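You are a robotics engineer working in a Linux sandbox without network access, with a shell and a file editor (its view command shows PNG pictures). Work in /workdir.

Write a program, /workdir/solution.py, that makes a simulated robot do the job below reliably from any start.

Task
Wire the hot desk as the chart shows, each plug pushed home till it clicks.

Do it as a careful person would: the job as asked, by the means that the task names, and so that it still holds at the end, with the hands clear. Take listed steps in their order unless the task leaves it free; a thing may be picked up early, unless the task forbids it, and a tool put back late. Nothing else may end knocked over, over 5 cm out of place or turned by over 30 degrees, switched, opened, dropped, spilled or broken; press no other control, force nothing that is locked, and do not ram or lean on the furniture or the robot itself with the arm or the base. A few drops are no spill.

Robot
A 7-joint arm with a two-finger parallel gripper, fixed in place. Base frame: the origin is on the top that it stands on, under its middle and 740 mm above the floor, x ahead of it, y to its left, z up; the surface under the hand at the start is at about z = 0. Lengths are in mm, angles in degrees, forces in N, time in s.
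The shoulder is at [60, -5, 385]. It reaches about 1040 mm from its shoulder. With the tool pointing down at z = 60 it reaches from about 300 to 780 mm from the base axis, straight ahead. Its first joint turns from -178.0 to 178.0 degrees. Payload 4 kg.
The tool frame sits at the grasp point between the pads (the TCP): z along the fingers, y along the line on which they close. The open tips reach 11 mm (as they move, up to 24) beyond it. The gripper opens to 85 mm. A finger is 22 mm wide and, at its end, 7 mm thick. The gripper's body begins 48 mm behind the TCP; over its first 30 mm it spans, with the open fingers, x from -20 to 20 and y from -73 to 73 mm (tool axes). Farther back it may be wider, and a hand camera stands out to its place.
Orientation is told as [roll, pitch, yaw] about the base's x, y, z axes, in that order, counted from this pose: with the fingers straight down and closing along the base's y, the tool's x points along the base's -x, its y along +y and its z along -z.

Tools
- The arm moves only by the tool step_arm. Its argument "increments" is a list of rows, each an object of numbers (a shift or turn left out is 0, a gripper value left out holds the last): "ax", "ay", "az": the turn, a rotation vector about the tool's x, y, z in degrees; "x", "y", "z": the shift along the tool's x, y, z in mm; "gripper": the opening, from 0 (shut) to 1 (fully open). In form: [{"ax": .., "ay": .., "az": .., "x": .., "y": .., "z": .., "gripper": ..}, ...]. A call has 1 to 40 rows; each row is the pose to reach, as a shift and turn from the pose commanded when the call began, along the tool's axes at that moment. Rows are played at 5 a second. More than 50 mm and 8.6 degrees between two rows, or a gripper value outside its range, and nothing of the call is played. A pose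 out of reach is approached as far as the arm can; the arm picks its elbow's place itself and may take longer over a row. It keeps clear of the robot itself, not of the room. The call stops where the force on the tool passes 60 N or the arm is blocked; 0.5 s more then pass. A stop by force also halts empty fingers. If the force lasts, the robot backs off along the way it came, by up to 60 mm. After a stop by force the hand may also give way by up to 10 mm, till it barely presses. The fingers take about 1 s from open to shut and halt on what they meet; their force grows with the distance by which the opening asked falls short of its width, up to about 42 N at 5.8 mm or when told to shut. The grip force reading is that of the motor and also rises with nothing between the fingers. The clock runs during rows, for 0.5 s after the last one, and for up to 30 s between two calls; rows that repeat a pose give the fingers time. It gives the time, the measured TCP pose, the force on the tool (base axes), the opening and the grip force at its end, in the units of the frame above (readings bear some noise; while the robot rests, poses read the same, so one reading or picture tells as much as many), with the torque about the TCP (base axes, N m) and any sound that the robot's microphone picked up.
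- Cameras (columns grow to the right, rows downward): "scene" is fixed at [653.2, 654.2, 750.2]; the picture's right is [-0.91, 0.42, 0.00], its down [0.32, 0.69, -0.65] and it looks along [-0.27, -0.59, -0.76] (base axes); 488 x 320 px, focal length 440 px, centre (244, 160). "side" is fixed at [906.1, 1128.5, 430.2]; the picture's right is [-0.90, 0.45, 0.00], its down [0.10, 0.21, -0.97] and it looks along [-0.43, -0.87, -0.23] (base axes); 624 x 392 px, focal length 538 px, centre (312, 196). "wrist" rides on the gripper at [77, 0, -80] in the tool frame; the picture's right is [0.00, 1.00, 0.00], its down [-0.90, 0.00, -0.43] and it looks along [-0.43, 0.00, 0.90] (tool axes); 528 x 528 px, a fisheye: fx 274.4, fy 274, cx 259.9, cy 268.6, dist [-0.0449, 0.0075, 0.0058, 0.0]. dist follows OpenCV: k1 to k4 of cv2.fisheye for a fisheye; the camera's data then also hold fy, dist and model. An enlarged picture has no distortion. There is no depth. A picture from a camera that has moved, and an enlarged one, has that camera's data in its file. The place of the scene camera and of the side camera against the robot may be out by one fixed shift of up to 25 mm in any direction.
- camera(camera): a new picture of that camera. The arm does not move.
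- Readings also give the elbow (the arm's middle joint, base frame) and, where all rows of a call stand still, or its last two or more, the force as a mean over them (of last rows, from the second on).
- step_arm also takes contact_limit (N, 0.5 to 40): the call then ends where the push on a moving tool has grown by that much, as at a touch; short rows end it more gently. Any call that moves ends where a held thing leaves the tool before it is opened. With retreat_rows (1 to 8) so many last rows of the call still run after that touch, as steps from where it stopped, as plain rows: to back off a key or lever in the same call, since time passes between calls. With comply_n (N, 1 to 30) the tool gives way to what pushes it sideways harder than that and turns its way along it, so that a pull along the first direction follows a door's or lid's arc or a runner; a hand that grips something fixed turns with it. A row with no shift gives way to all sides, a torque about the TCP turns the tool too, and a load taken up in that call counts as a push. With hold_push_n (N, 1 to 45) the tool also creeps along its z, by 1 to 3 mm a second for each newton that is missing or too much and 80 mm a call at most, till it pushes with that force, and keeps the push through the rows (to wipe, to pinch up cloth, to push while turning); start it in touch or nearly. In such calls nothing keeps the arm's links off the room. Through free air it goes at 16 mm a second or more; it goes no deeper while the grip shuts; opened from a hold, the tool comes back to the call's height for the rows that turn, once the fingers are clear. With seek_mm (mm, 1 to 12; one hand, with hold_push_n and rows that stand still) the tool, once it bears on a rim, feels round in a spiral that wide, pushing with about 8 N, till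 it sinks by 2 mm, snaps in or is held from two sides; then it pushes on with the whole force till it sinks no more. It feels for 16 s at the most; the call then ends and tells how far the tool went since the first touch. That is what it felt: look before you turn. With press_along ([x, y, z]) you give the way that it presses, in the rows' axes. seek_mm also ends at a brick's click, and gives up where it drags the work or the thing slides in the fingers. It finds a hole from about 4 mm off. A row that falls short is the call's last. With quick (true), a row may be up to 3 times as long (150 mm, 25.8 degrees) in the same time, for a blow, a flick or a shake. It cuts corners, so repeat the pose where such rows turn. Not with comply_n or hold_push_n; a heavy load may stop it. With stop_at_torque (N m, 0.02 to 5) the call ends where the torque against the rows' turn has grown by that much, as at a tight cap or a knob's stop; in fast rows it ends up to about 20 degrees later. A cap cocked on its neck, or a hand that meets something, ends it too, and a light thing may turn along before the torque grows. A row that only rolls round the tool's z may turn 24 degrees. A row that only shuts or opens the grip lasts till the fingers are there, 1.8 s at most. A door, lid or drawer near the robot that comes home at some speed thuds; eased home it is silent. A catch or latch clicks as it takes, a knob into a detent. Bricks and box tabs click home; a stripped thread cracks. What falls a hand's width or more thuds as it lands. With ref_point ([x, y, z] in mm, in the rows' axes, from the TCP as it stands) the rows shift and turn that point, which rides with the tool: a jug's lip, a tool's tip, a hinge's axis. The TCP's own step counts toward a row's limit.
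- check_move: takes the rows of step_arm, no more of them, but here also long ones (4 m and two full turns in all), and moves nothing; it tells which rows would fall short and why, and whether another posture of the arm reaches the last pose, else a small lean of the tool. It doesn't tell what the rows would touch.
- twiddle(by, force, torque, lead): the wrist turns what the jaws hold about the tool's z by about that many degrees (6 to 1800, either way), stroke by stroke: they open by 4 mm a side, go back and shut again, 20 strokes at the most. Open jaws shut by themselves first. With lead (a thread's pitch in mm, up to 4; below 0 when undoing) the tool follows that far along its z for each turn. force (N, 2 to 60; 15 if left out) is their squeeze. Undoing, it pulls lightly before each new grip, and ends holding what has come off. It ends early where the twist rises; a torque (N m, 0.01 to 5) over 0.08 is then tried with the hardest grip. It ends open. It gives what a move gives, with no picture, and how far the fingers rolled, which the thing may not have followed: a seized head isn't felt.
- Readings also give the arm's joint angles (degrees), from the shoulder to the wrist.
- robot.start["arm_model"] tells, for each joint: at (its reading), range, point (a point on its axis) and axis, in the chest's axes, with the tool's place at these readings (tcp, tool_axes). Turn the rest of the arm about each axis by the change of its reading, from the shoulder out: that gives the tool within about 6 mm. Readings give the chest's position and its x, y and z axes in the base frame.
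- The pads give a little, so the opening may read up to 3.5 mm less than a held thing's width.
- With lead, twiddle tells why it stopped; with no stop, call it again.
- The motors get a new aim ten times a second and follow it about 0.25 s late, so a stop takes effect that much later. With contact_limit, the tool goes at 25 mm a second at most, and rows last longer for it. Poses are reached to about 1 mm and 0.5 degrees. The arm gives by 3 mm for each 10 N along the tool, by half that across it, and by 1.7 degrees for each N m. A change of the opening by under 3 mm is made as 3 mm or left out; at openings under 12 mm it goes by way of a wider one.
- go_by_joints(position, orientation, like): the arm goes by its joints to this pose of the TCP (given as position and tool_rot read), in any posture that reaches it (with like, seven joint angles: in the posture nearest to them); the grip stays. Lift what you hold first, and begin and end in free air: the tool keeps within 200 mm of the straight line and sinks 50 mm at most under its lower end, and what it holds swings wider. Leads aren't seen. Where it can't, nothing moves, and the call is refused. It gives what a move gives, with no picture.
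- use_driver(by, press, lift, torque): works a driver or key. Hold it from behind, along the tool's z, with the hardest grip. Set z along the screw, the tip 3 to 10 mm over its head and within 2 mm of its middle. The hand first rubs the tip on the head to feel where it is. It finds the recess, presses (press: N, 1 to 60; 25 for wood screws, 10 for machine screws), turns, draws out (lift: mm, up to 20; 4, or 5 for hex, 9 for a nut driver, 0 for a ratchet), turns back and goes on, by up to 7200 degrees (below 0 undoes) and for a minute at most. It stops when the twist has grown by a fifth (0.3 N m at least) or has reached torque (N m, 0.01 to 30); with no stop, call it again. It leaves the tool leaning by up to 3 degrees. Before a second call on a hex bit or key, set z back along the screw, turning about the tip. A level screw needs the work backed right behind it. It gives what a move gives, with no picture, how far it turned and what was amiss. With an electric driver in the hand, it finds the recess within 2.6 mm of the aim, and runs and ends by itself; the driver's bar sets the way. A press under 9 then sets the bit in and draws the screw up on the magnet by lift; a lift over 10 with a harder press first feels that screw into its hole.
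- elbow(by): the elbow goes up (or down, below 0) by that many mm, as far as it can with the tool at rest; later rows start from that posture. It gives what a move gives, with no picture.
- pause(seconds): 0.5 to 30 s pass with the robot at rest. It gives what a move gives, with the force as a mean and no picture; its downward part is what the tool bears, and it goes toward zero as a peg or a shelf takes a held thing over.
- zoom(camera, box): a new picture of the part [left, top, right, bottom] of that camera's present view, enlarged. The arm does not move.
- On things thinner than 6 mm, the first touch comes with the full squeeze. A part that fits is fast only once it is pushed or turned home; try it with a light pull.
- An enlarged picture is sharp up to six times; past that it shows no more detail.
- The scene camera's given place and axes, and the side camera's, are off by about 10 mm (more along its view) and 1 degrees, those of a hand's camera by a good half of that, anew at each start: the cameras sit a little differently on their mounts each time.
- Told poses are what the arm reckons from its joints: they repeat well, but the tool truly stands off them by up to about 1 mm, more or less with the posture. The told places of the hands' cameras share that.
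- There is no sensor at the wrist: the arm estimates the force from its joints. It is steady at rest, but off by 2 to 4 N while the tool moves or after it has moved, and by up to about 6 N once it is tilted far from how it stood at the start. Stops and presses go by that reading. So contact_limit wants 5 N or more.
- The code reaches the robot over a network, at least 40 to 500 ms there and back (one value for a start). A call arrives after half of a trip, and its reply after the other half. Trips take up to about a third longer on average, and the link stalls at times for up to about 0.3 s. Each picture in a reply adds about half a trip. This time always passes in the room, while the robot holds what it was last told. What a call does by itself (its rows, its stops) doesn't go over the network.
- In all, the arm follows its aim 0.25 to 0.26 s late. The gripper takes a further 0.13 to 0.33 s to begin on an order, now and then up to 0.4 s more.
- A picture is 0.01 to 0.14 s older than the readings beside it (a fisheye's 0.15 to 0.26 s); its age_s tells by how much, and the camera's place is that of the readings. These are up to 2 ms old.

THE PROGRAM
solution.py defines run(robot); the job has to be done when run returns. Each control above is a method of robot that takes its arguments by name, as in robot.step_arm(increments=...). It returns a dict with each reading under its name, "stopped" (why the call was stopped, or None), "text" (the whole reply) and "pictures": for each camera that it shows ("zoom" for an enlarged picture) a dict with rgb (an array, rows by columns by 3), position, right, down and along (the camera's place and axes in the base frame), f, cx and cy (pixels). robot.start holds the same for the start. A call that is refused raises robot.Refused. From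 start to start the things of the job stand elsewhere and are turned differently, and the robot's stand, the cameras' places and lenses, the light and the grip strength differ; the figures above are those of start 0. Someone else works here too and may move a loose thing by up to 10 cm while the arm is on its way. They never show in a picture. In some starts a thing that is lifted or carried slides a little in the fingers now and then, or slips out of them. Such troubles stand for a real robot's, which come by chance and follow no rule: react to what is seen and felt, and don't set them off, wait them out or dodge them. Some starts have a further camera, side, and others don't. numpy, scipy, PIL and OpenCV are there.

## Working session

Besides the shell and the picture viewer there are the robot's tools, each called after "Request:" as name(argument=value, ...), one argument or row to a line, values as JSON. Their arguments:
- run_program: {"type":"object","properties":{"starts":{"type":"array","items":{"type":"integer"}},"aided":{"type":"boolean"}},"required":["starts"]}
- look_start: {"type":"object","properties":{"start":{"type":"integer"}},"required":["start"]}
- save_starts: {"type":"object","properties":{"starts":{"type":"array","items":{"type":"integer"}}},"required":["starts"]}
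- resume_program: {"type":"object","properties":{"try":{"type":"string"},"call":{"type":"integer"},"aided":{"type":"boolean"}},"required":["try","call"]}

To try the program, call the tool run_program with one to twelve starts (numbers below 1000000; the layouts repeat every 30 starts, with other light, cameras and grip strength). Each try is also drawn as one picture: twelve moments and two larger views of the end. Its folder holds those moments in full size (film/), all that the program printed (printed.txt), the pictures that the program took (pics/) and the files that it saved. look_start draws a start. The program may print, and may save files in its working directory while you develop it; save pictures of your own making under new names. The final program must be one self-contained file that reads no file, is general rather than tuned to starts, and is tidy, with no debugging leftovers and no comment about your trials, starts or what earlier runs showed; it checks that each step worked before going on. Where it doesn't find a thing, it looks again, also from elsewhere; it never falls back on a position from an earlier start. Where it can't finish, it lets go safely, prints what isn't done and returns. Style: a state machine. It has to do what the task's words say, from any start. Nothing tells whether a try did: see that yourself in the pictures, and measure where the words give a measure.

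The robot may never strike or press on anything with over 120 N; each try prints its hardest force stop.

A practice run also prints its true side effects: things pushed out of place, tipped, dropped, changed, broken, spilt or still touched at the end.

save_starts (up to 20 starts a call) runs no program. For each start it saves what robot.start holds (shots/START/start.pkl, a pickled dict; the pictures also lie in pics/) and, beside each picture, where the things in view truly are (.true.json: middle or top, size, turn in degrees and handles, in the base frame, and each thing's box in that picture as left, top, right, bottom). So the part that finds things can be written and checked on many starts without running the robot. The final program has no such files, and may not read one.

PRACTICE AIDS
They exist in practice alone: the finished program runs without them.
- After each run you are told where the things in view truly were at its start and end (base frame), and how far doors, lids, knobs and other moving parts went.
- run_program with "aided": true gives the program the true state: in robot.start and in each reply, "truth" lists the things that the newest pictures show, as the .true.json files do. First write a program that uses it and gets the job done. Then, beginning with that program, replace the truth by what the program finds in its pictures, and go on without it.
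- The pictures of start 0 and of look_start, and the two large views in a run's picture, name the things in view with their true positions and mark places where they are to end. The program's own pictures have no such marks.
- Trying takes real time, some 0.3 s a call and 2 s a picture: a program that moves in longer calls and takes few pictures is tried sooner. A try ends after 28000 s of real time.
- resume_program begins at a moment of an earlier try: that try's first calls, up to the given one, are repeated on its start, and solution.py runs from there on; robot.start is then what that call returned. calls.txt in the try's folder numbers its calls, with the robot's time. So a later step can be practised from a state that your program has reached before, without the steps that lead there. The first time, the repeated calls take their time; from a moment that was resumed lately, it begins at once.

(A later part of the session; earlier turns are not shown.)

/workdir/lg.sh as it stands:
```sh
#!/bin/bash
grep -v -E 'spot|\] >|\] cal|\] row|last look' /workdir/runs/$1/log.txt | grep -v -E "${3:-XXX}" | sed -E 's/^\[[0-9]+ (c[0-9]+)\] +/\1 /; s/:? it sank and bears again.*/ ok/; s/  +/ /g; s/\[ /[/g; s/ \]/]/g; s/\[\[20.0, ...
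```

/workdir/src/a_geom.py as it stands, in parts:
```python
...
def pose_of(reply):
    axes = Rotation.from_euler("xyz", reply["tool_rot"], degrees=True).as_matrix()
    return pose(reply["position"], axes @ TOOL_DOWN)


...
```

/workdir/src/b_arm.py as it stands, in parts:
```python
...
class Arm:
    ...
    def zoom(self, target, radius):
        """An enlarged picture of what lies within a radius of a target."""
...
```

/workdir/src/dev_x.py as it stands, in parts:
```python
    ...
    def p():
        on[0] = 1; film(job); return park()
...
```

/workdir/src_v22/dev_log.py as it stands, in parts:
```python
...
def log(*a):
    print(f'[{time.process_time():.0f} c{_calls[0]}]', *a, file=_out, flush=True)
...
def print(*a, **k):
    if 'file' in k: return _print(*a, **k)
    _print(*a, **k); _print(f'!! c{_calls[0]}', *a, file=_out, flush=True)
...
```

```bash
cd /workdir && cat > an6.py <<'E'
import re,glob,numpy as np
AL={'dock POWER':75,'dock DATA':120,'dock USB':165,'panel POWER':250,'panel DATA':300,'light USB':0,'panel PHONE':350,'phone LINE':502,'panel SPARE':400}
rows=[]
for f in sorted(glob.glob('runs/02[348]*/log.txt')):
    L=open(f).read().split('\n'); st=f.split('/')[1]
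    first={}; ev={c:[] for c in('black','white','blue','yellow')}; cur=None; sp={}; seen0=False
    for l in L:
        m=re.search(r'spot (\w+) \[\s*(-?\d+)\.\s+(-?\d+)\.\s*\] (-?\d+)',l)
        if m and not seen0: sp.setdefault(m[1],[]).append((int(m[2]),int(m[3])))
        if '> choose' in l: seen0=True
        m=re.search(r'inspect (\w+) ([a-z]+ [A-Z]+)? ?([\d.]+) \[\s*(-?[\d.]+)\s+(-?[\d.]+)\s+(-?[\d.]+)\s*\] (-?\d+)',l)
        if m and m[1] in ev: cur=m[1]; ev[cur].append([m[2],float(m[4]),float(m[5]),int(m[7]),'-', 'crowd' if re.search(r'\[\[(\d\.\d, [\d.]+|[\d.]+, \d\.\d)\]',l) else ''])
        m=re.search(r"  plan (\(.*?\)|HOIST)",l)
        if m and cur: ev[cur][-1][4]=m[1].replace("'",'').replace('(None, False)','det').replace(', True)','').replace(', False)','*').strip('(')
        m=re.search(r'drag touch (\w+)',l)
        if m: ev[m[1]].append([None,0,0,0,'DRAG',''])
    for c in ('black','white','blue'):
        e=ev[c]; k=next((i for i,x in enumerate(e) if x[4] in AL),None)
        if k is None: continue
        x=e[k]; o=max(sp.get(c,[(0,0)]),key=lambda p:np.hypot(p[0]-x[1],p[1]-x[2]))
        d=np.hypot(o[0]-AL[x[4]],o[1])
        rows.append((c,round(d),st,x[4],(round(x[1]),round(x[2])),o,len(e),[(round(y[1]),round(y[2]),y[3],y[4]+y[5]) for y in e[k+1:k+3]]))
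for r in sorted(rows): print(*[str(a).replace(' ','').replace("'",'') for a in r])
E
python3 an6.py | cut -c1-150
```

```text
black 76 024_start125 panelPOWER (561,-109) (198,-56) 8 [(46,-46,176,det),(46,-46,176,det)]
black 125 028_start159 panelPOWER (537,-87) (138,-56) 3 [(0,0,0,DRAG),(80,-74,-178,dockPOWER)]
black 137 028_start162 panelPOWER (540,-71) (140,-82) 2 [(58,-80,-177,dockPOWER)]
black 142 023_start104 panelPOWER (535,-87) (134,-82) 2 [(57,-92,-160,dockPOWER)]
black 142 028_start164 panelPOWER (536,-86) (134,-82) 3 [(66,-81,-166,dockPOWER),(251,0,148,panelPOWER)]
black 160 028_start163 panelPOWER (491,-111) (112,-80) 3 [(150,-68,-145,det),(48,-104,-143,dockPOWER)]
black 186 024_start124 panelPOWER (496,-89) (94,-102) 2 [(140,-141,-136,dockPOWERcrowd)]
black 208 023_start106 panelPOWER (50,-62) (450,-58) 2 [(493,-65,-7,dockPOWER)]
black 208 028_start166 panelPOWER (50,-62) (450,-58) 11 [(250,1,-89,HOIST),(193,-99,174,panelPOWER)]
black 223 023_start109 panelPOWER (461,-93) (58,-114) 2 [(62,-109,-151,dockPOWERcrowd)]
black 353 028_start156 dockPOWER (23,-82) (424,-54) 4 [(0,0,0,DRAG),(381,-80,-20,det)]
black 377 023_start110 dockPOWER (49,-109) (448,-56) 4 [(359,-55,-5,det),(379,-69,-4,det)]
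black 386 024_start127 dockPOWER (47,-82) (448,-98) 3 [(353,-79,-20,det),(342,-124,-37,panelPOWER)]
black 391 024_start120 dockPOWER (62,-92) (462,-56) 3 [(0,0,0,DRAG),(376,-86,-17,panelPOWER)]
black 391 028_start150 dockPOWER (62,-92) (462,-56) 3 [(0,0,0,DRAG),(382,-87,-17,panelPOWER)]
black 401 028_start160 dockPOWER (71,-77) (472,-58) 3 [(0,0,0,DRAG),(373,-80,-13,panelPOWER)]
black 423 028_start158 dockPOWER (93,-76) (494,-60) 4 [(365,-68,-18,det),(318,-114,-36,panelPOWER)]
black 427 028_start153 dockPOWER (208,-89) (484,-124) 3 [(340,-78,-20,det),(340,-124,-34,panelPOWER)]
black 444 024_start131 dockPOWER (113,-75) (514,-64) 4 [(0,0,0,DRAG),(383,-78,-13,det)]
black 446 028_start161 dockPOWER (113,-77) (516,-64) 4 [(0,0,0,DRAG),(376,-75,-16,det)]
black 490 023_start105 dockPOWER (149,-71) (540,-156) 2 [(316,-95,-33,panelPOWER)]
black 490 028_start165 dockPOWER (149,-70) (540,-156) 2 [(318,-97,-33,panelPOWER)]
black 505 023_start107 dockPOWER (173,-66) (574,-76) 3 [(315,-62,-12,det),(285,-99,-41,panelPOWER)]
blue 252 028_start161 dockDATA (-81,-127) (320,-154) 2 [(335,-170,-54,panelDATA)]
blue 255 024_start123 panelDATA (535,-174) (132,-192) 3 [(129,-186,-108,dockDATA),(52,-114,-132,dockDATA)]
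blue 255 028_start153 panelDATA (534,-175) (132,-192) 2 [(127,-192,-99,dockDATA)]
blue 264 024_start120 panelDATA (73,-151) (490,-184) 2 [(275,-119,-55,dockDATA)]
blue 264 028_start150 panelDATA (89,-162) (490,-184) 3 [(277,-105,-49,dockDATA),(94,-100,-131,dockDATA)]
blue 265 023_start104 panelDATA (469,-273) (128,-202) 5 [(249,-111,145,dockDATA),(139,-84,-28,panelDATA)]
blue 266 028_start164 panelDATA (414,-262) (124,-200) 6 [(0,0,0,DRAG),(0,0,0,DRAG)]
blue 287 028_start162 panelDATA (120,0) (458,-240) 4 [(57,-203,-150,dockDATA)]
blue 298 028_start163 dockDATA (-60,-112) (328,-214) 2 [(329,-190,-72,panelDATA)]
blue 314 028_start156 panelDATA (125,-284) (522,-222) 2 [(524,-179,-64,dockDATA)]
blue 361 024_start125 panelDATA (476,-265) (74,-282) 2 [(147,-198,-99,dockDATA)]
blue 364 024_start127 panelDATA (543,-208) (164,-338) 2 [(211,-231,-74,dockDATA)]
blue 367 023_start106 panelDATA (489,-230) (94,-304) 2 [(138,-216,-101,dockDATA)]
blue 367 028_start166 panelDATA (489,-231) (94,-304) 2 [(136,-219,-106,dockDATA)]
blue 384 028_start159 panelDATA (442,-63) (-8,-230) 2 [(171,-116,-122,dockDATA)]
blue 392 028_start158 panelDATA (454,-249) (58,-308) 2 [(118,-209,-103,dockDATA)]
blue 393 023_start107 panelDATA (447,-216) (54,-306) 2 [(140,-202,-97,dockDATA)]
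blue 433 023_start109 dockDATA (29,-209) (418,-314) 2 [(323,-199,-75,panelDATA)]
blue 468 024_start124 dockDATA (112,-204) (508,-262) 2 [(366,-169,-66,panelDATA)]
blue 477 028_start160 dockDATA (109,-247) (510,-274) 2 [(348,-175,-68,panelDATA)]
blue 504 023_start105 dockDATA (131,-214) (522,-304) 2 [(355,-175,-67,panelDATA)]
blue 504 028_start165 dockDATA (132,-214) (522,-304) 2 [(353,-175,-67,panelDATA)]
blue 519 023_start110 dockDATA (148,-301) (548,-294) 2 [(324,-182,-67,panelDATA)]
white 160 024_start124 dockUSB (366,-109) (18,-62) 3 [(98,-121,-99,lightUSB),(164,0,24,dockUSB)]
white 173 028_start159 dockUSB (448,-162) (56,-134) 2 [(9,-127,-144,lightUSB)]
white 260 028_start153 dockUSB (521,-232) (120,-256) 2 [(85,-195,-61,lightUSB)]
white 265 028_start161 dockUSB (510,-180) (116,-260) 2 [(102,-218,-76,lightUSB)]
white 268 028_start162 dockUSB (369,-145) (-36,-178) 2 [(-37,-186,-107,lightUSB)]
white 271 023_start104 dockUSB (463,-178) (66,-252) 12 [(139,-252,-100,det),(166,-289,-84,det)]
white 271 028_start164 dockUSB (463,-178) (66,-252) 11 [(140,-255,-98,det),(106,-232,-121,det)]
white 296 023_start110 dockUSB (454,-169) (68,-280) 2 [(104,-220,-75,lightUSB)]
white 320 024_start127 dockUSB (384,-155) (0,-274) 2 [(5,-216,-94,lightUSB)]
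white 388 028_start156 lightUSB (-39,-217) (358,-150) 2 [(269,-112,-41,dockUSB)]
white 402 023_start105 lightUSB (-42,-156) (360,-178) 2 [(251,-121,-48,dockUSB)]
white 402 028_start165 lightUSB (-41,-155) (360,-180) 2 [(249,-120,-51,dockUSB)]
white 426 028_start158 lightUSB (1,-156) (402,-140) 3 [(271,-96,-35,dockUSB),(218,-110,-63,dockUSB)]
white 432 028_start160 lightUSB (5,-137) (406,-148) 2 [(266,-99,-38,dockUSB)]
white 433 023_start107 lightUSB (0,-139) (402,-162) 2 [(260,-104,-41,dockUSB)]
white 443 028_start163 lightUSB (27,-94) (412,-164) 2 [(265,-98,-35,dockUSB)]
white 445 023_start109 lightUSB (-11,-117) (374,-242) 2 [(243,-132,-55,dockUSB)]
white 452 024_start125 lightUSB (15,-157) (416,-178) 2 [(258,-114,-41,dockUSB)]
white 461 023_start106 lightUSB (32,-135) (430,-166) 2 [(276,-111,-43,dockUSB)]
white 461 028_start166 lightUSB (32,-135) (430,-166) 2 [(265,-102,-36,dockUSB)]
white 527 024_start120 lightUSB (75,-157) (464,-250) 2 [(260,-123,-43,dockUSB)]
white 527 028_start150 lightUSB (76,-157) (464,-250) 2 [(278,-122,-36,dockUSBcrowd)]
white 569 024_start123 lightUSB (120,-254) (520,-232) 2 [(251,-118,-44,dockUSB)]
```

```bash
cd /workdir && sed -i "s/for c in ('black','white','blue'):/for c in ('yellow',):/; s/k=next((i for i,x in enumerate(e) if x\[4\] in AL),None)/k=next((i for i,x in enumerate(e) if x[4].strip('*') in AL),None)/; s/AL\[x\[4\]\]/502/; s/e\[k+1:k+3\]/e[k+2:k+5]/; s/rows.append((c,/rows.append(('AB'[int(st.split('start')[1])%30 in (1,4,5,7,14,15,17,19,20,21,24,25,28)],/" an6.py && python3 an6.py | sed 's/panel//g; s/phone//g' | cut -c1-190
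```

```text
A 94 028_start156 DATA* (164,-113) (564,-70) 8 [(577,-79,-4,det),(533,-146,-41,DATA*),(300,1,-79,LINE)]
A 96 024_start126 DATA* (165,-113) (566,-72) 1 []
A 117 023_start106 DATA* (234,-198) (604,-58) 4 [(645,-107,-25,DATA*),(300,0,97,LINE)]
A 117 028_start162 dockDATA* (128,-115) (528,-114) 10 [(401,-104,12,dockDATA*),(119,0,65,LINE),(264,-202,12,dockDATA*)]
A 117 028_start166 DATA* (233,-199) (604,-58) 4 [(638,-107,-28,DATA*),(300,0,4,LINE)]
A 287 028_start150 PHONE* (566,-108) (260,-154) 4 [(247,-118,-152,PHONE)]
A 289 024_start120 PHONE* (566,-108) (258,-154) 4 [(246,-126,-154,PHONE)]
A 294 028_start160 SPARE* (564,-109) (226,-100) 4 [(221,-93,-150,PHONE)]
A 329 028_start161 PHONE* (561,-110) (232,-188) 5 [(257,-155,-140,PHONEcrowd),(276,-186,-132,PHONE)]
A 332 024_start131 PHONE* (563,-111) (230,-190) 4 [(262,-155,-147,PHONEcrowd)]
A 340 024_start123 PHONE* (562,-110) (190,-136) 11 [(265,-100,-147,PHONE),(503,0,139,HOIST),(212,-144,89,PHONE*)]
A 340 028_start153 PHONE* (561,-110) (190,-136) 4 [(265,-100,-146,PHONE)]
A 352 028_start158 PHONE* (573,-119) (170,-118) 28 [(503,0,26,HOIST),(502,-113,-31,PHONE*),(350,0,-81,LINE)]
A 355 028_start159 PHONE* (565,-143) (164,-110) 3 [(235,-85,-165,PHONE)]
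A 373 028_start163 PHONE* (545,-60) (152,-130) 5 [(258,-75,-157,PHONEcrowd),(244,-74,-162,detcrowd),(293,-98,-155,PHONE)]
A 426 024_start122 SPARE* (491,-105) (84,-82) 40 [(80,-118,-120,SPARE*),(252,-106,83,SPARE*),(398,-130,78,SPARE*crowd)]
B 280 023_start110 SPARE* (650,-122) (248,-118) 4 [(302,-90,-132,detcrowd),(242,-125,-141,PHONE)]
B 308 024_start125 SPARE* (619,-164) (218,-120) 3 [(309,-88,-136,PHONE)]
B 321 024_start124 SPARE* (617,-151) (214,-142) 4 [(300,-99,-128,PHONEcrowd),(291,-127,-117,PHONE)]
B 340 023_start105 SPARE* (576,-200) (182,-116) 4 [(257,-83,-142,PHONE),(237,-124,-141,PHONE)]
B 340 028_start165 SPARE* (575,-200) (182,-116) 3 [(252,-93,-139,PHONEcrowd)]
B 354 023_start109 SPARE* (578,-193) (180,-146) 27 [(400,0,103,-),(185,-161,-162,det),(160,-190,-150,DATA*)]
B 371 024_start127 SPARE* (553,-136) (152,-124) 3 [(220,-125,-150,PHONE)]
B 413 023_start107 SPARE* (526,-205) (126,-170) 3 [(240,-138,-153,PHONE)]
B 425 023_start104 SPARE* (496,-133) (96,-126) 11 [(123,-107,-142,DATA*),(123,-108,-142,DATA*crowd),(300,0,26,LINE)]
B 426 028_start164 SPARE* (497,-133) (94,-124) 10 [(400,0,-142,-),(109,-109,-154,SPARE*),(120,-149,-150,SPARE*)]
```

```bash
cd /workdir && for r in 028_start164 023_start104; do echo == $r; ./lg.sh $r 170 'seen|spot|> ' | sed -n 2,24p; done; sed -n 122,130p runs/028_start164/calls.txt | cut -c1-260; ls runs/028_start164 | head -20
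```

```text
== 028_start164
c70 inspect yellow 0.9 [496.5 -133.4 6.3] -1 [-0.1 0.4] 
c70 plan ('panel SPARE', False) [0.8 -0.0 -0.5]
c86 hold 14.9 0.7 0.2 0 
c97 hold 14.9 0.8 0.1 -1 
c99 light panel SPARE 7.2 [0.3 -0.4]
c102 parked 8.2
c102 eased [-0.4 -2.4 5.6] 8.2
c103 eased, open [2.0 -1.0 -0.2] 8.1
c112 inspect yellow panel SPARE 1.0 [400.3 0.4 57.9] -113 [-88.9 -0.4] 
c112 plan ('phone LINE', True) [0.4 -0.0 -0.8]
c127 stopped step_arm stopped in row 2: the force on the tool passed its limit at 60 N (the readings are from after the stop); the c [-2.5, 0.4, 7.5]
!! c128 take: the yellow plug does not come up
c141 inspect yellow panel SPARE 0.2 [400.2 -0.1 58.2] -142 [-89.6 -0.2] 
!! c141 inspect: the yellow plug does not show clearly
c166 inspect yellow 0.8 [109 -109.4 7.3] -154 [-0.2 89.3] 
c166 plan ('panel SPARE', False) [-0.5 -0.2 -0.8]
c184 hold 12.7 0.5 0.2 0 
!! c184 carry: no free way for the yellow plug
c217 inspect yellow 0.9 [119.5 -149.4 7.3] -150 [-0.0 89.3] 
c217 plan ('panel SPARE', False) [-0.4 -0.2 -0.8]
c238 hold 12.7 0.6 -0.2 0 
!! c238 carry: no free way for the yellow plug
c274 inspect yellow 0.9 [160.7 -148.9 7.3] -149 [-0.1 89.7] 
== 023_start104
c64 inspect yellow 0.9 [496.3 -132.9 6.0] -1 [-0.4 0.9] 
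c64 plan ('panel SPARE', False) [0.8 -0.0 -0.5]
c80 hold 14.8 0.7 0.5 1 
c91 hold 15.2 0.6 0.0 0 
c93 light panel SPARE 8.3 [0.5 0.1]
c94 parked 8.3
c105 inspect yellow panel SPARE 1.0 [399.9 0.4 58.1] -76 [-89.0 0.2] 
c105 plan ('phone LINE', True) [0.5 -0.0 -0.8]
c120 heard thud step_arm
!! c121 take: the yellow plug has slipped out
c150 inspect yellow 0.7 [123.2 -107.2 7.1] -142 [-1.4 -88.5] [[20.0, 20.0], [20.0, 5.5]]
c150 plan ('panel DATA', False) [-0.5 -0.4 -0.7]
!! c163 take: the fingers met something beside the yellow plug
c193 inspect yellow 0.9 [123.0 -108.0 7.1] -142 [-1.2 88.4] [[20.0, 9.5], [20.0, 6.0]]
c193 plan ('panel DATA', False) [-0.5 -0.4 -0.7]
c215 hold 12.8 0.6 0.6 0 
c226 hold 12.8 0.6 -0.0 0 
c228 light panel DATA 7.9 [-0.1 -0.1]
c229 parked 8.0
c239 inspect yellow panel DATA 1.0 [300.3 0.0 57.9] 26 [-89.4 -0.5] 
c239 plan ('phone LINE', True) [0.5 0 -0.8]
c252 hold 12.8 0.7 -0.2 0 
c259 hold 12.8 0.7 -0.4 0 
122 216.3 s step_arm
123 217.5 s pause
124 217.7 s zoom
125 220.5 s step_arm
126 226.9 s step_arm
127 228.3 s step_arm
128 229.7 s step_arm
129 231.7 s step_arm
130 234.6 s step_arm
calls.txt
d001_inspect.pkl
d002_last.pkl
d003_hold.pkl
d004_hold.pkl
d005_inspect.pkl
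d006_last.pkl
d007_inspect.pkl
d008_inspect.pkl
d009_last.pkl
d010_hold.pkl
d011_inspect.pkl
d012_last.pkl
d013_hold.pkl
d014_inspect.pkl
d015_last.pkl
d016_hold.pkl
d017_hold.pkl
d018_inspect.pkl
d019_last.pkl
```

```bash
cd /workdir && cp -r src src_v23 && cat > solution.py <<'E'
import numpy as np, cv2
def show(r): print({k: r.get(k) for k in ('position','force','gripper_width','grip_force','stopped')})
def pic(robot, n):
    r = robot.zoom(camera='wrist', box=[170, 270, 350, 450]); cv2.imwrite(n + '.png', r['pictures']['zoom']['rgb'][..., ::-1])
def run(robot):
    show(robot.start); robot.pause(seconds=0.6); pic(robot, 'a0')
    w = robot.start['gripper_width']; k = 1
    for o in list(np.arange(w - 3.5, 12.4, -3.5)) + [0]:
        show(robot.step_arm(increments=[{'gripper': float(o / 85)}] * 2)); pic(robot, f'a{k}'); k += 1
E
sed -n 174,180p runs/028_start163/calls.txt
```

```text
174 313.7 s step_arm
175 314.9 s pause
176 315.0 s zoom
177 317.7 s step_arm
178 319.0 s step_arm
179 321.4 s step_arm
180 324.2 s step_arm
```

Request:
resume_program(
  try="028_start163",
  call=177,
)

```text
start 163: the program ran to its end; ended at 329 s after 14 calls; force stops 0; side effects: yellow lead a is still touched; black lead is still touched; picture: runs/031_start163/film.png
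truly, at the start (base frame, mm): blue lead middle [532.0, 218.0, 3.0]; blue plug middle [707.0, 320.0, 7.0], turned -60.0 degrees; blue plug middle [357.0, 117.0, 7.0], turned 120.0 degrees; white lead middle [497.0, 137.0, 2.0]; white plug middle [662.0, 250.0, 5.0], turned -55.0 degrees; white plug middle [333.0, 22.0, 5.0], turned 125.0 degrees; yellow lead middle [433.0, 15.0, 3.0]; yellow plug middle [544.0, 183.0, 7.0], turned -37.0 degrees; yellow plug middle [313.0, -146.0, 7.0], turned 142.0 degrees; black lead middle [447.0, 63.0, 4.0]; black plug middle [608.0, 176.0, 6.0], turned -44.0 degrees; black plug middle [279.0, -41.0, 6.0], turned 130.0 degrees; wiring chart middle [649.0, -175.0, 140.0], turned -128.0 degrees
truly, at the end (base frame, mm): blue lead middle [532.0, 218.0, 3.0]; blue plug middle [707.0, 320.0, 7.0], turned -60.0 degrees; blue plug middle [357.0, 117.0, 7.0], turned 120.0 degrees; white lead middle [502.0, 123.0, 2.0]; white plug middle [657.0, 245.0, 5.0], turned -45.0 degrees; white plug middle [332.0, 21.0, 5.0], turned 124.0 degrees; yellow lead middle [456.0, -91.0, 62.0]; yellow plug middle [507.0, 74.0, 7.0], turned -19.0 degrees; yellow plug middle [387.0, -157.0, 42.0], turned 44.0 degrees; black lead middle [451.0, 29.0, 5.0]; black plug middle [599.0, 158.0, 6.0], turned -45.0 degrees; black plug middle [270.0, -48.0, 6.0], turned 99.0 degrees; wiring chart middle [649.0, -175.0, 140.0], turned -128.0 degrees; thumb nut middle [764.0, 389.0, 7.0], turned 45.0 degrees; corner brush middle [712.0, 440.0, 11.0], turned 45.0 degrees
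{'position': [502.3, 59.7, 31.0], 'force': [1.2, 0.3, 1.0], 'gripper_width': 30.0, 'grip_force': 0.1, 'stopped': None}
{'position': [502.5, 59.7, 30.9], 'force': [1.2, 0.4, 1.1], 'gripper_width': 26.8, 'grip_force': 0.0, 'stopped': None}
{'position': [502.5, 59.7, 30.9], 'force': [1.4, 0.3, 1.1], 'gripper_width': 23.2, 'grip_force': 0.0, 'stopped': None}
{'position': [502.5, 59.7, 30.8], 'force': [1.3, 0.4, 0.9], 'gripper_width': 19.2, 'grip_force': 0.4, 'stopped': None}
{'position': [502.4, 59.7, 30.8], 'force': [1.3, 0.4, 1.0], 'gripper_width': 17.2, 'grip_force': 2.2, 'stopped': None}
{'position': [502.4, 59.8, 30.8], 'force': [1.3, -0.4, 0.5], 'gripper_width': 16.0, 'grip_force': 8.5, 'stopped': None}
{'position': [502.6, 59.8, 32.0], 'force': [1.2, -0.6, 1.6], 'gripper_width': 15.6, 'grip_force': 26.0, 'stopped': None}
```

```bash
cd /workdir && python3 - <<'E'
import cv2,numpy as np
ims=[cv2.resize(cv2.imread(f'runs/031_start163/a{k}.png'),(400,400)) for k in (0,3,6)]
cv2.imwrite('v/c.png',np.hstack(ims))
E
cat > solution.py <<'E'
import numpy as np, cv2
def show(r): print({k: r.get(k) for k in ('position','force','gripper_width','grip_force','stopped')})
def run(robot):
    show(robot.step_arm(increments=[{'gripper': 0.0}] * 5))
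E
```

```text
(no output)
```

View /workdir/v/c.png

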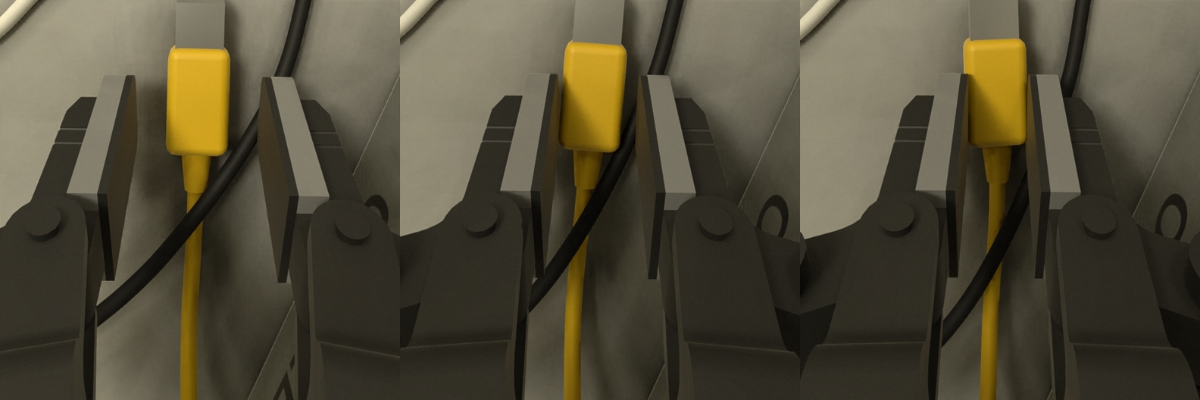

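Request:
resume_program(
  try="028_start163",
  call=177,
)

```text
start 163: the program ran to its end; ended at 320 s after 1 calls; force stops 0; side effects: yellow lead a is still touched; black lead is still touched; picture: runs/032_start163/film.png
truly, at the start (base frame, mm): blue lead middle [532.0, 218.0, 3.0]; blue plug middle [707.0, 320.0, 7.0], turned -60.0 degrees; blue plug middle [357.0, 117.0, 7.0], turned 120.0 degrees; white lead middle [497.0, 137.0, 2.0]; white plug middle [662.0, 250.0, 5.0], turned -55.0 degrees; white plug middle [333.0, 22.0, 5.0], turned 125.0 degrees; yellow lead middle [433.0, 15.0, 3.0]; yellow plug middle [544.0, 183.0, 7.0], turned -37.0 degrees; yellow plug middle [313.0, -146.0, 7.0], turned 142.0 degrees; black lead middle [447.0, 63.0, 4.0]; black plug middle [608.0, 176.0, 6.0], turned -44.0 degrees; black plug middle [279.0, -41.0, 6.0], turned 130.0 degrees; wiring chart middle [649.0, -175.0, 140.0], turned -128.0 degrees
truly, at the end (base frame, mm): blue lead middle [532.0, 218.0, 3.0]; blue plug middle [707.0, 320.0, 7.0], turned -60.0 degrees; blue plug middle [357.0, 117.0, 7.0], turned 120.0 degrees; white lead middle [502.0, 123.0, 2.0]; white plug middle [657.0, 245.0, 5.0], turned -45.0 degrees; white plug middle [332.0, 21.0, 5.0], turned 124.0 degrees; yellow lead middle [457.0, -90.0, 62.0]; yellow plug middle [509.0, 75.0, 7.0], turned -20.0 degrees; yellow plug middle [387.0, -157.0, 42.0], turned 44.0 degrees; black lead middle [451.0, 31.0, 7.0]; black plug middle [600.0, 159.0, 6.0], turned -47.0 degrees; black plug middle [272.0, -46.0, 6.0], turned 101.0 degrees; wiring chart middle [649.0, -175.0, 140.0], turned -128.0 degrees; thumb nut middle [764.0, 389.0, 7.0], turned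 45.0 degrees; corner brush middle [712.0, 440.0, 11.0], turned 45.0 degrees
{'position': [502.4, 59.7, 30.9], 'force': [1.6, 0.2, 0.7], 'gripper_width': 15.2, 'grip_force': 26.0, 'stopped': None}
```

```bash
cd /workdir && grep -h -A2 'drag touch' runs/02[0-9]*/log.txt | grep -E 'dragged' | cut -c1-120; grep -h 'cord opening' runs/*/log.txt; cat src/a_geom.py > solution.py; cat >> solution.py <<'E'
def run(robot):
    r = robot.start; T = pose_of(r); front = np.array([-np.sin(np.radians(45)), np.cos(np.radians(45)), 0])
    print(r['position'], r['force'])
    rows = [dict(zip('xyz', map(float, T[:3, :3].T @ front * 50 * k / 13))) for k in range(1, 14)]
    r = robot.step_arm(increments=rows, hold_push_n=6, press_along=(-T[2, :3]).tolist())
    print(r['text'][:700])
    r = robot.zoom(camera='wrist', box=[150, 250, 370, 470]); cv2.imwrite('a.png', r['pictures']['zoom']['rgb'][..., ::-1])
E
```

```text
[59 c362]   dragged 7.800182770071427 [ 1.6 -0.1 -1.2] None
[30 c265]   dragged 11.800292431535262 [-1.  -0.7  4.7] stopped in row 13: the force on the tool passed its limit at 60 
[21 c102]   dragged 4.793091647284001 [-0.1  5.2  4.5] None
[57 c403]   dragged 5.800073108106513 [-0.2 -0.6  0.5] None
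[58 c420]   dragged 13.40212008965856 [ 2.1 -1.7  8.9] None
[52 c334]   dragged 7.800036554081096 [-1.8 -1.2  0.7] None
[58 c384]   dragged 6.048745628012856 [-2.1  0.6  3.6] None
[141 c861]   dragged 8.400073108106515 [ 2.6 -2.7 -3.2] None
[41 c292]   dragged 9.200365539641783 [ 0.6  0.  -2.4] None
[64 c408]   dragged 8.100073108106514 [ 0.6  0.1 -0.5] None
[71 c485]   dragged 6.500036554081095 [-0.1 -0.4  3. ] None
[46 c304]   dragged 10.100182770071427 [0.6 0.8 0.5] None
[19 c138]   dragged 6.733045491664832 [0.9 0.5 2. ] None
[30 c250]   dragged 4.817322312612951 [-0.5 -0.8  2.3] None
[43 c311]   dragged 4.923101693160003 [-0.4  0.7  4.1] None
[56 c317]   dragged 12.600036554081097 [-1.2 -0.8  5.3] None
[41 c300]   dragged 8.000328986061753 [ 0.5 -1.2 -0.5] None
[65 c419]   dragged 9.400182770071424 [ 1.2 -0.3  0.3] None
[190 c1190]   dragged 3.6007310757203754 [ 3.4 -4.2  7.6] None
[51 c286]   dragged 9.300036554081093 [ 0.9 -1.3 -0.5] None
[51 c316]   dragged 7.600182770071427 [-0.4  0.6 -0.8] None
[129 c330]   dragged 11.899999999999999 [-2.  -0.1  0.2] stopped in row 12: the force on the tool passed its limit at 60
[353 c1312]   dragged 6.399999999999999 [-0.7  2.7 -0.1] None
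[354 c1326]   dragged 6.400365539641779 [ 0.4  0.8 -2.2] None
[355 c1341]   dragged 10.100073108106521 [ 0.3  3.  -1.6] None
[95 c767]   dragged 2.100036554081097 [0.2 0.  1.6] None
[104 c838]   dragged 11.500182770071426 [-0.8 -0.8  0.6] stopped in row 12: the force on the tool passed its limit at 60
[7 c71]   cord opening 2.4 2.0146879188175717
[10 c100]   cord opening 2.8 1.1987744332167125
[11 c79]   cord opening 2.8 1.1913272457981066
[15 c111]   cord opening 2.4 5.348613111120407
```

Request:
resume_program(
  try="028_start161",
  call=329,
)

```text
start 161: the program ran to its end; ended at 689 s after 2 calls; force stops 0; side effects: none; picture: runs/033_start161/film.png
truly, at the start (base frame, mm): blue lead middle [525.0, 248.0, 3.0]; blue plug middle [678.0, 381.0, 7.0], turned -49.0 degrees; blue plug middle [371.0, 118.0, 7.0], turned 131.0 degrees; white lead middle [331.0, 168.0, 2.0]; white plug middle [442.0, 335.0, 5.0], turned -34.0 degrees; white plug middle [220.0, 1.0, 5.0], turned 146.0 degrees; yellow lead middle [338.0, 18.0, 5.0]; yellow plug middle [411.0, 206.0, 8.0], turned -10.0 degrees; yellow plug middle [236.0, -156.0, 7.0], turned 150.0 degrees; black lead middle [435.0, 61.0, 3.0]; black plug middle [573.0, 206.0, 6.0], turned -44.0 degrees; black plug middle [297.0, -85.0, 6.0], turned 137.0 degrees; wiring chart middle [681.0, -50.0, 140.0], turned -138.0 degrees; corner brush middle [677.0, 476.0, 11.0], turned 45.0 degrees; thumb nut middle [728.0, 424.0, 7.0], turned 45.0 degrees
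truly, at the end (base frame, mm): blue lead middle [528.0, 243.0, 3.0]; blue plug middle [676.0, 380.0, 7.0], turned -48.0 degrees; blue plug middle [373.0, 115.0, 7.0], turned 122.0 degrees; white lead middle [331.0, 168.0, 2.0]; white plug middle [442.0, 335.0, 5.0], turned -34.0 degrees; white plug middle [220.0, 1.0, 5.0], turned 146.0 degrees; yellow lead middle [438.0, -77.0, 87.0]; yellow plug middle [460.0, -14.0, 52.0], turned 45.0 degrees; yellow plug middle [352.0, -122.0, 42.0], turned 45.0 degrees; black lead middle [548.0, 100.0, 61.0]; black plug middle [654.0, 180.0, 45.0], turned 45.0 degrees; black plug middle [385.0, 21.0, 6.0], turned 99.0 degrees; wiring chart middle [681.0, -50.0, 140.0], turned -138.0 degrees
[410.6, 1.2, 35.9] [0.6, -1.2, 1.5]
time_s: 688.2
position: [374.9, 36.5, 32.4]
tool_rot: [0.0, -0.1, -45.0]
force: [0.4, -0.9, 0.3]
ft_torque: [0.11, -0.18, -0.1]
gripper_width: 0.0
grip_force: 17.8
joint angles: [6.5, 49.8, 0.1, 131.1, 1.3, -0.9, 127.3]
elbow: [380.0, 31.0, 656.0]
joints allow a turn about the tool's z of: [360.0, -220.0]
chest position: [0.0, -0.0, 384.8]
chest axes: [[1.0, 0.0, 0.0], [0.0, 1.0, 0.0], [0.0, 0.0, 1.0]]
```

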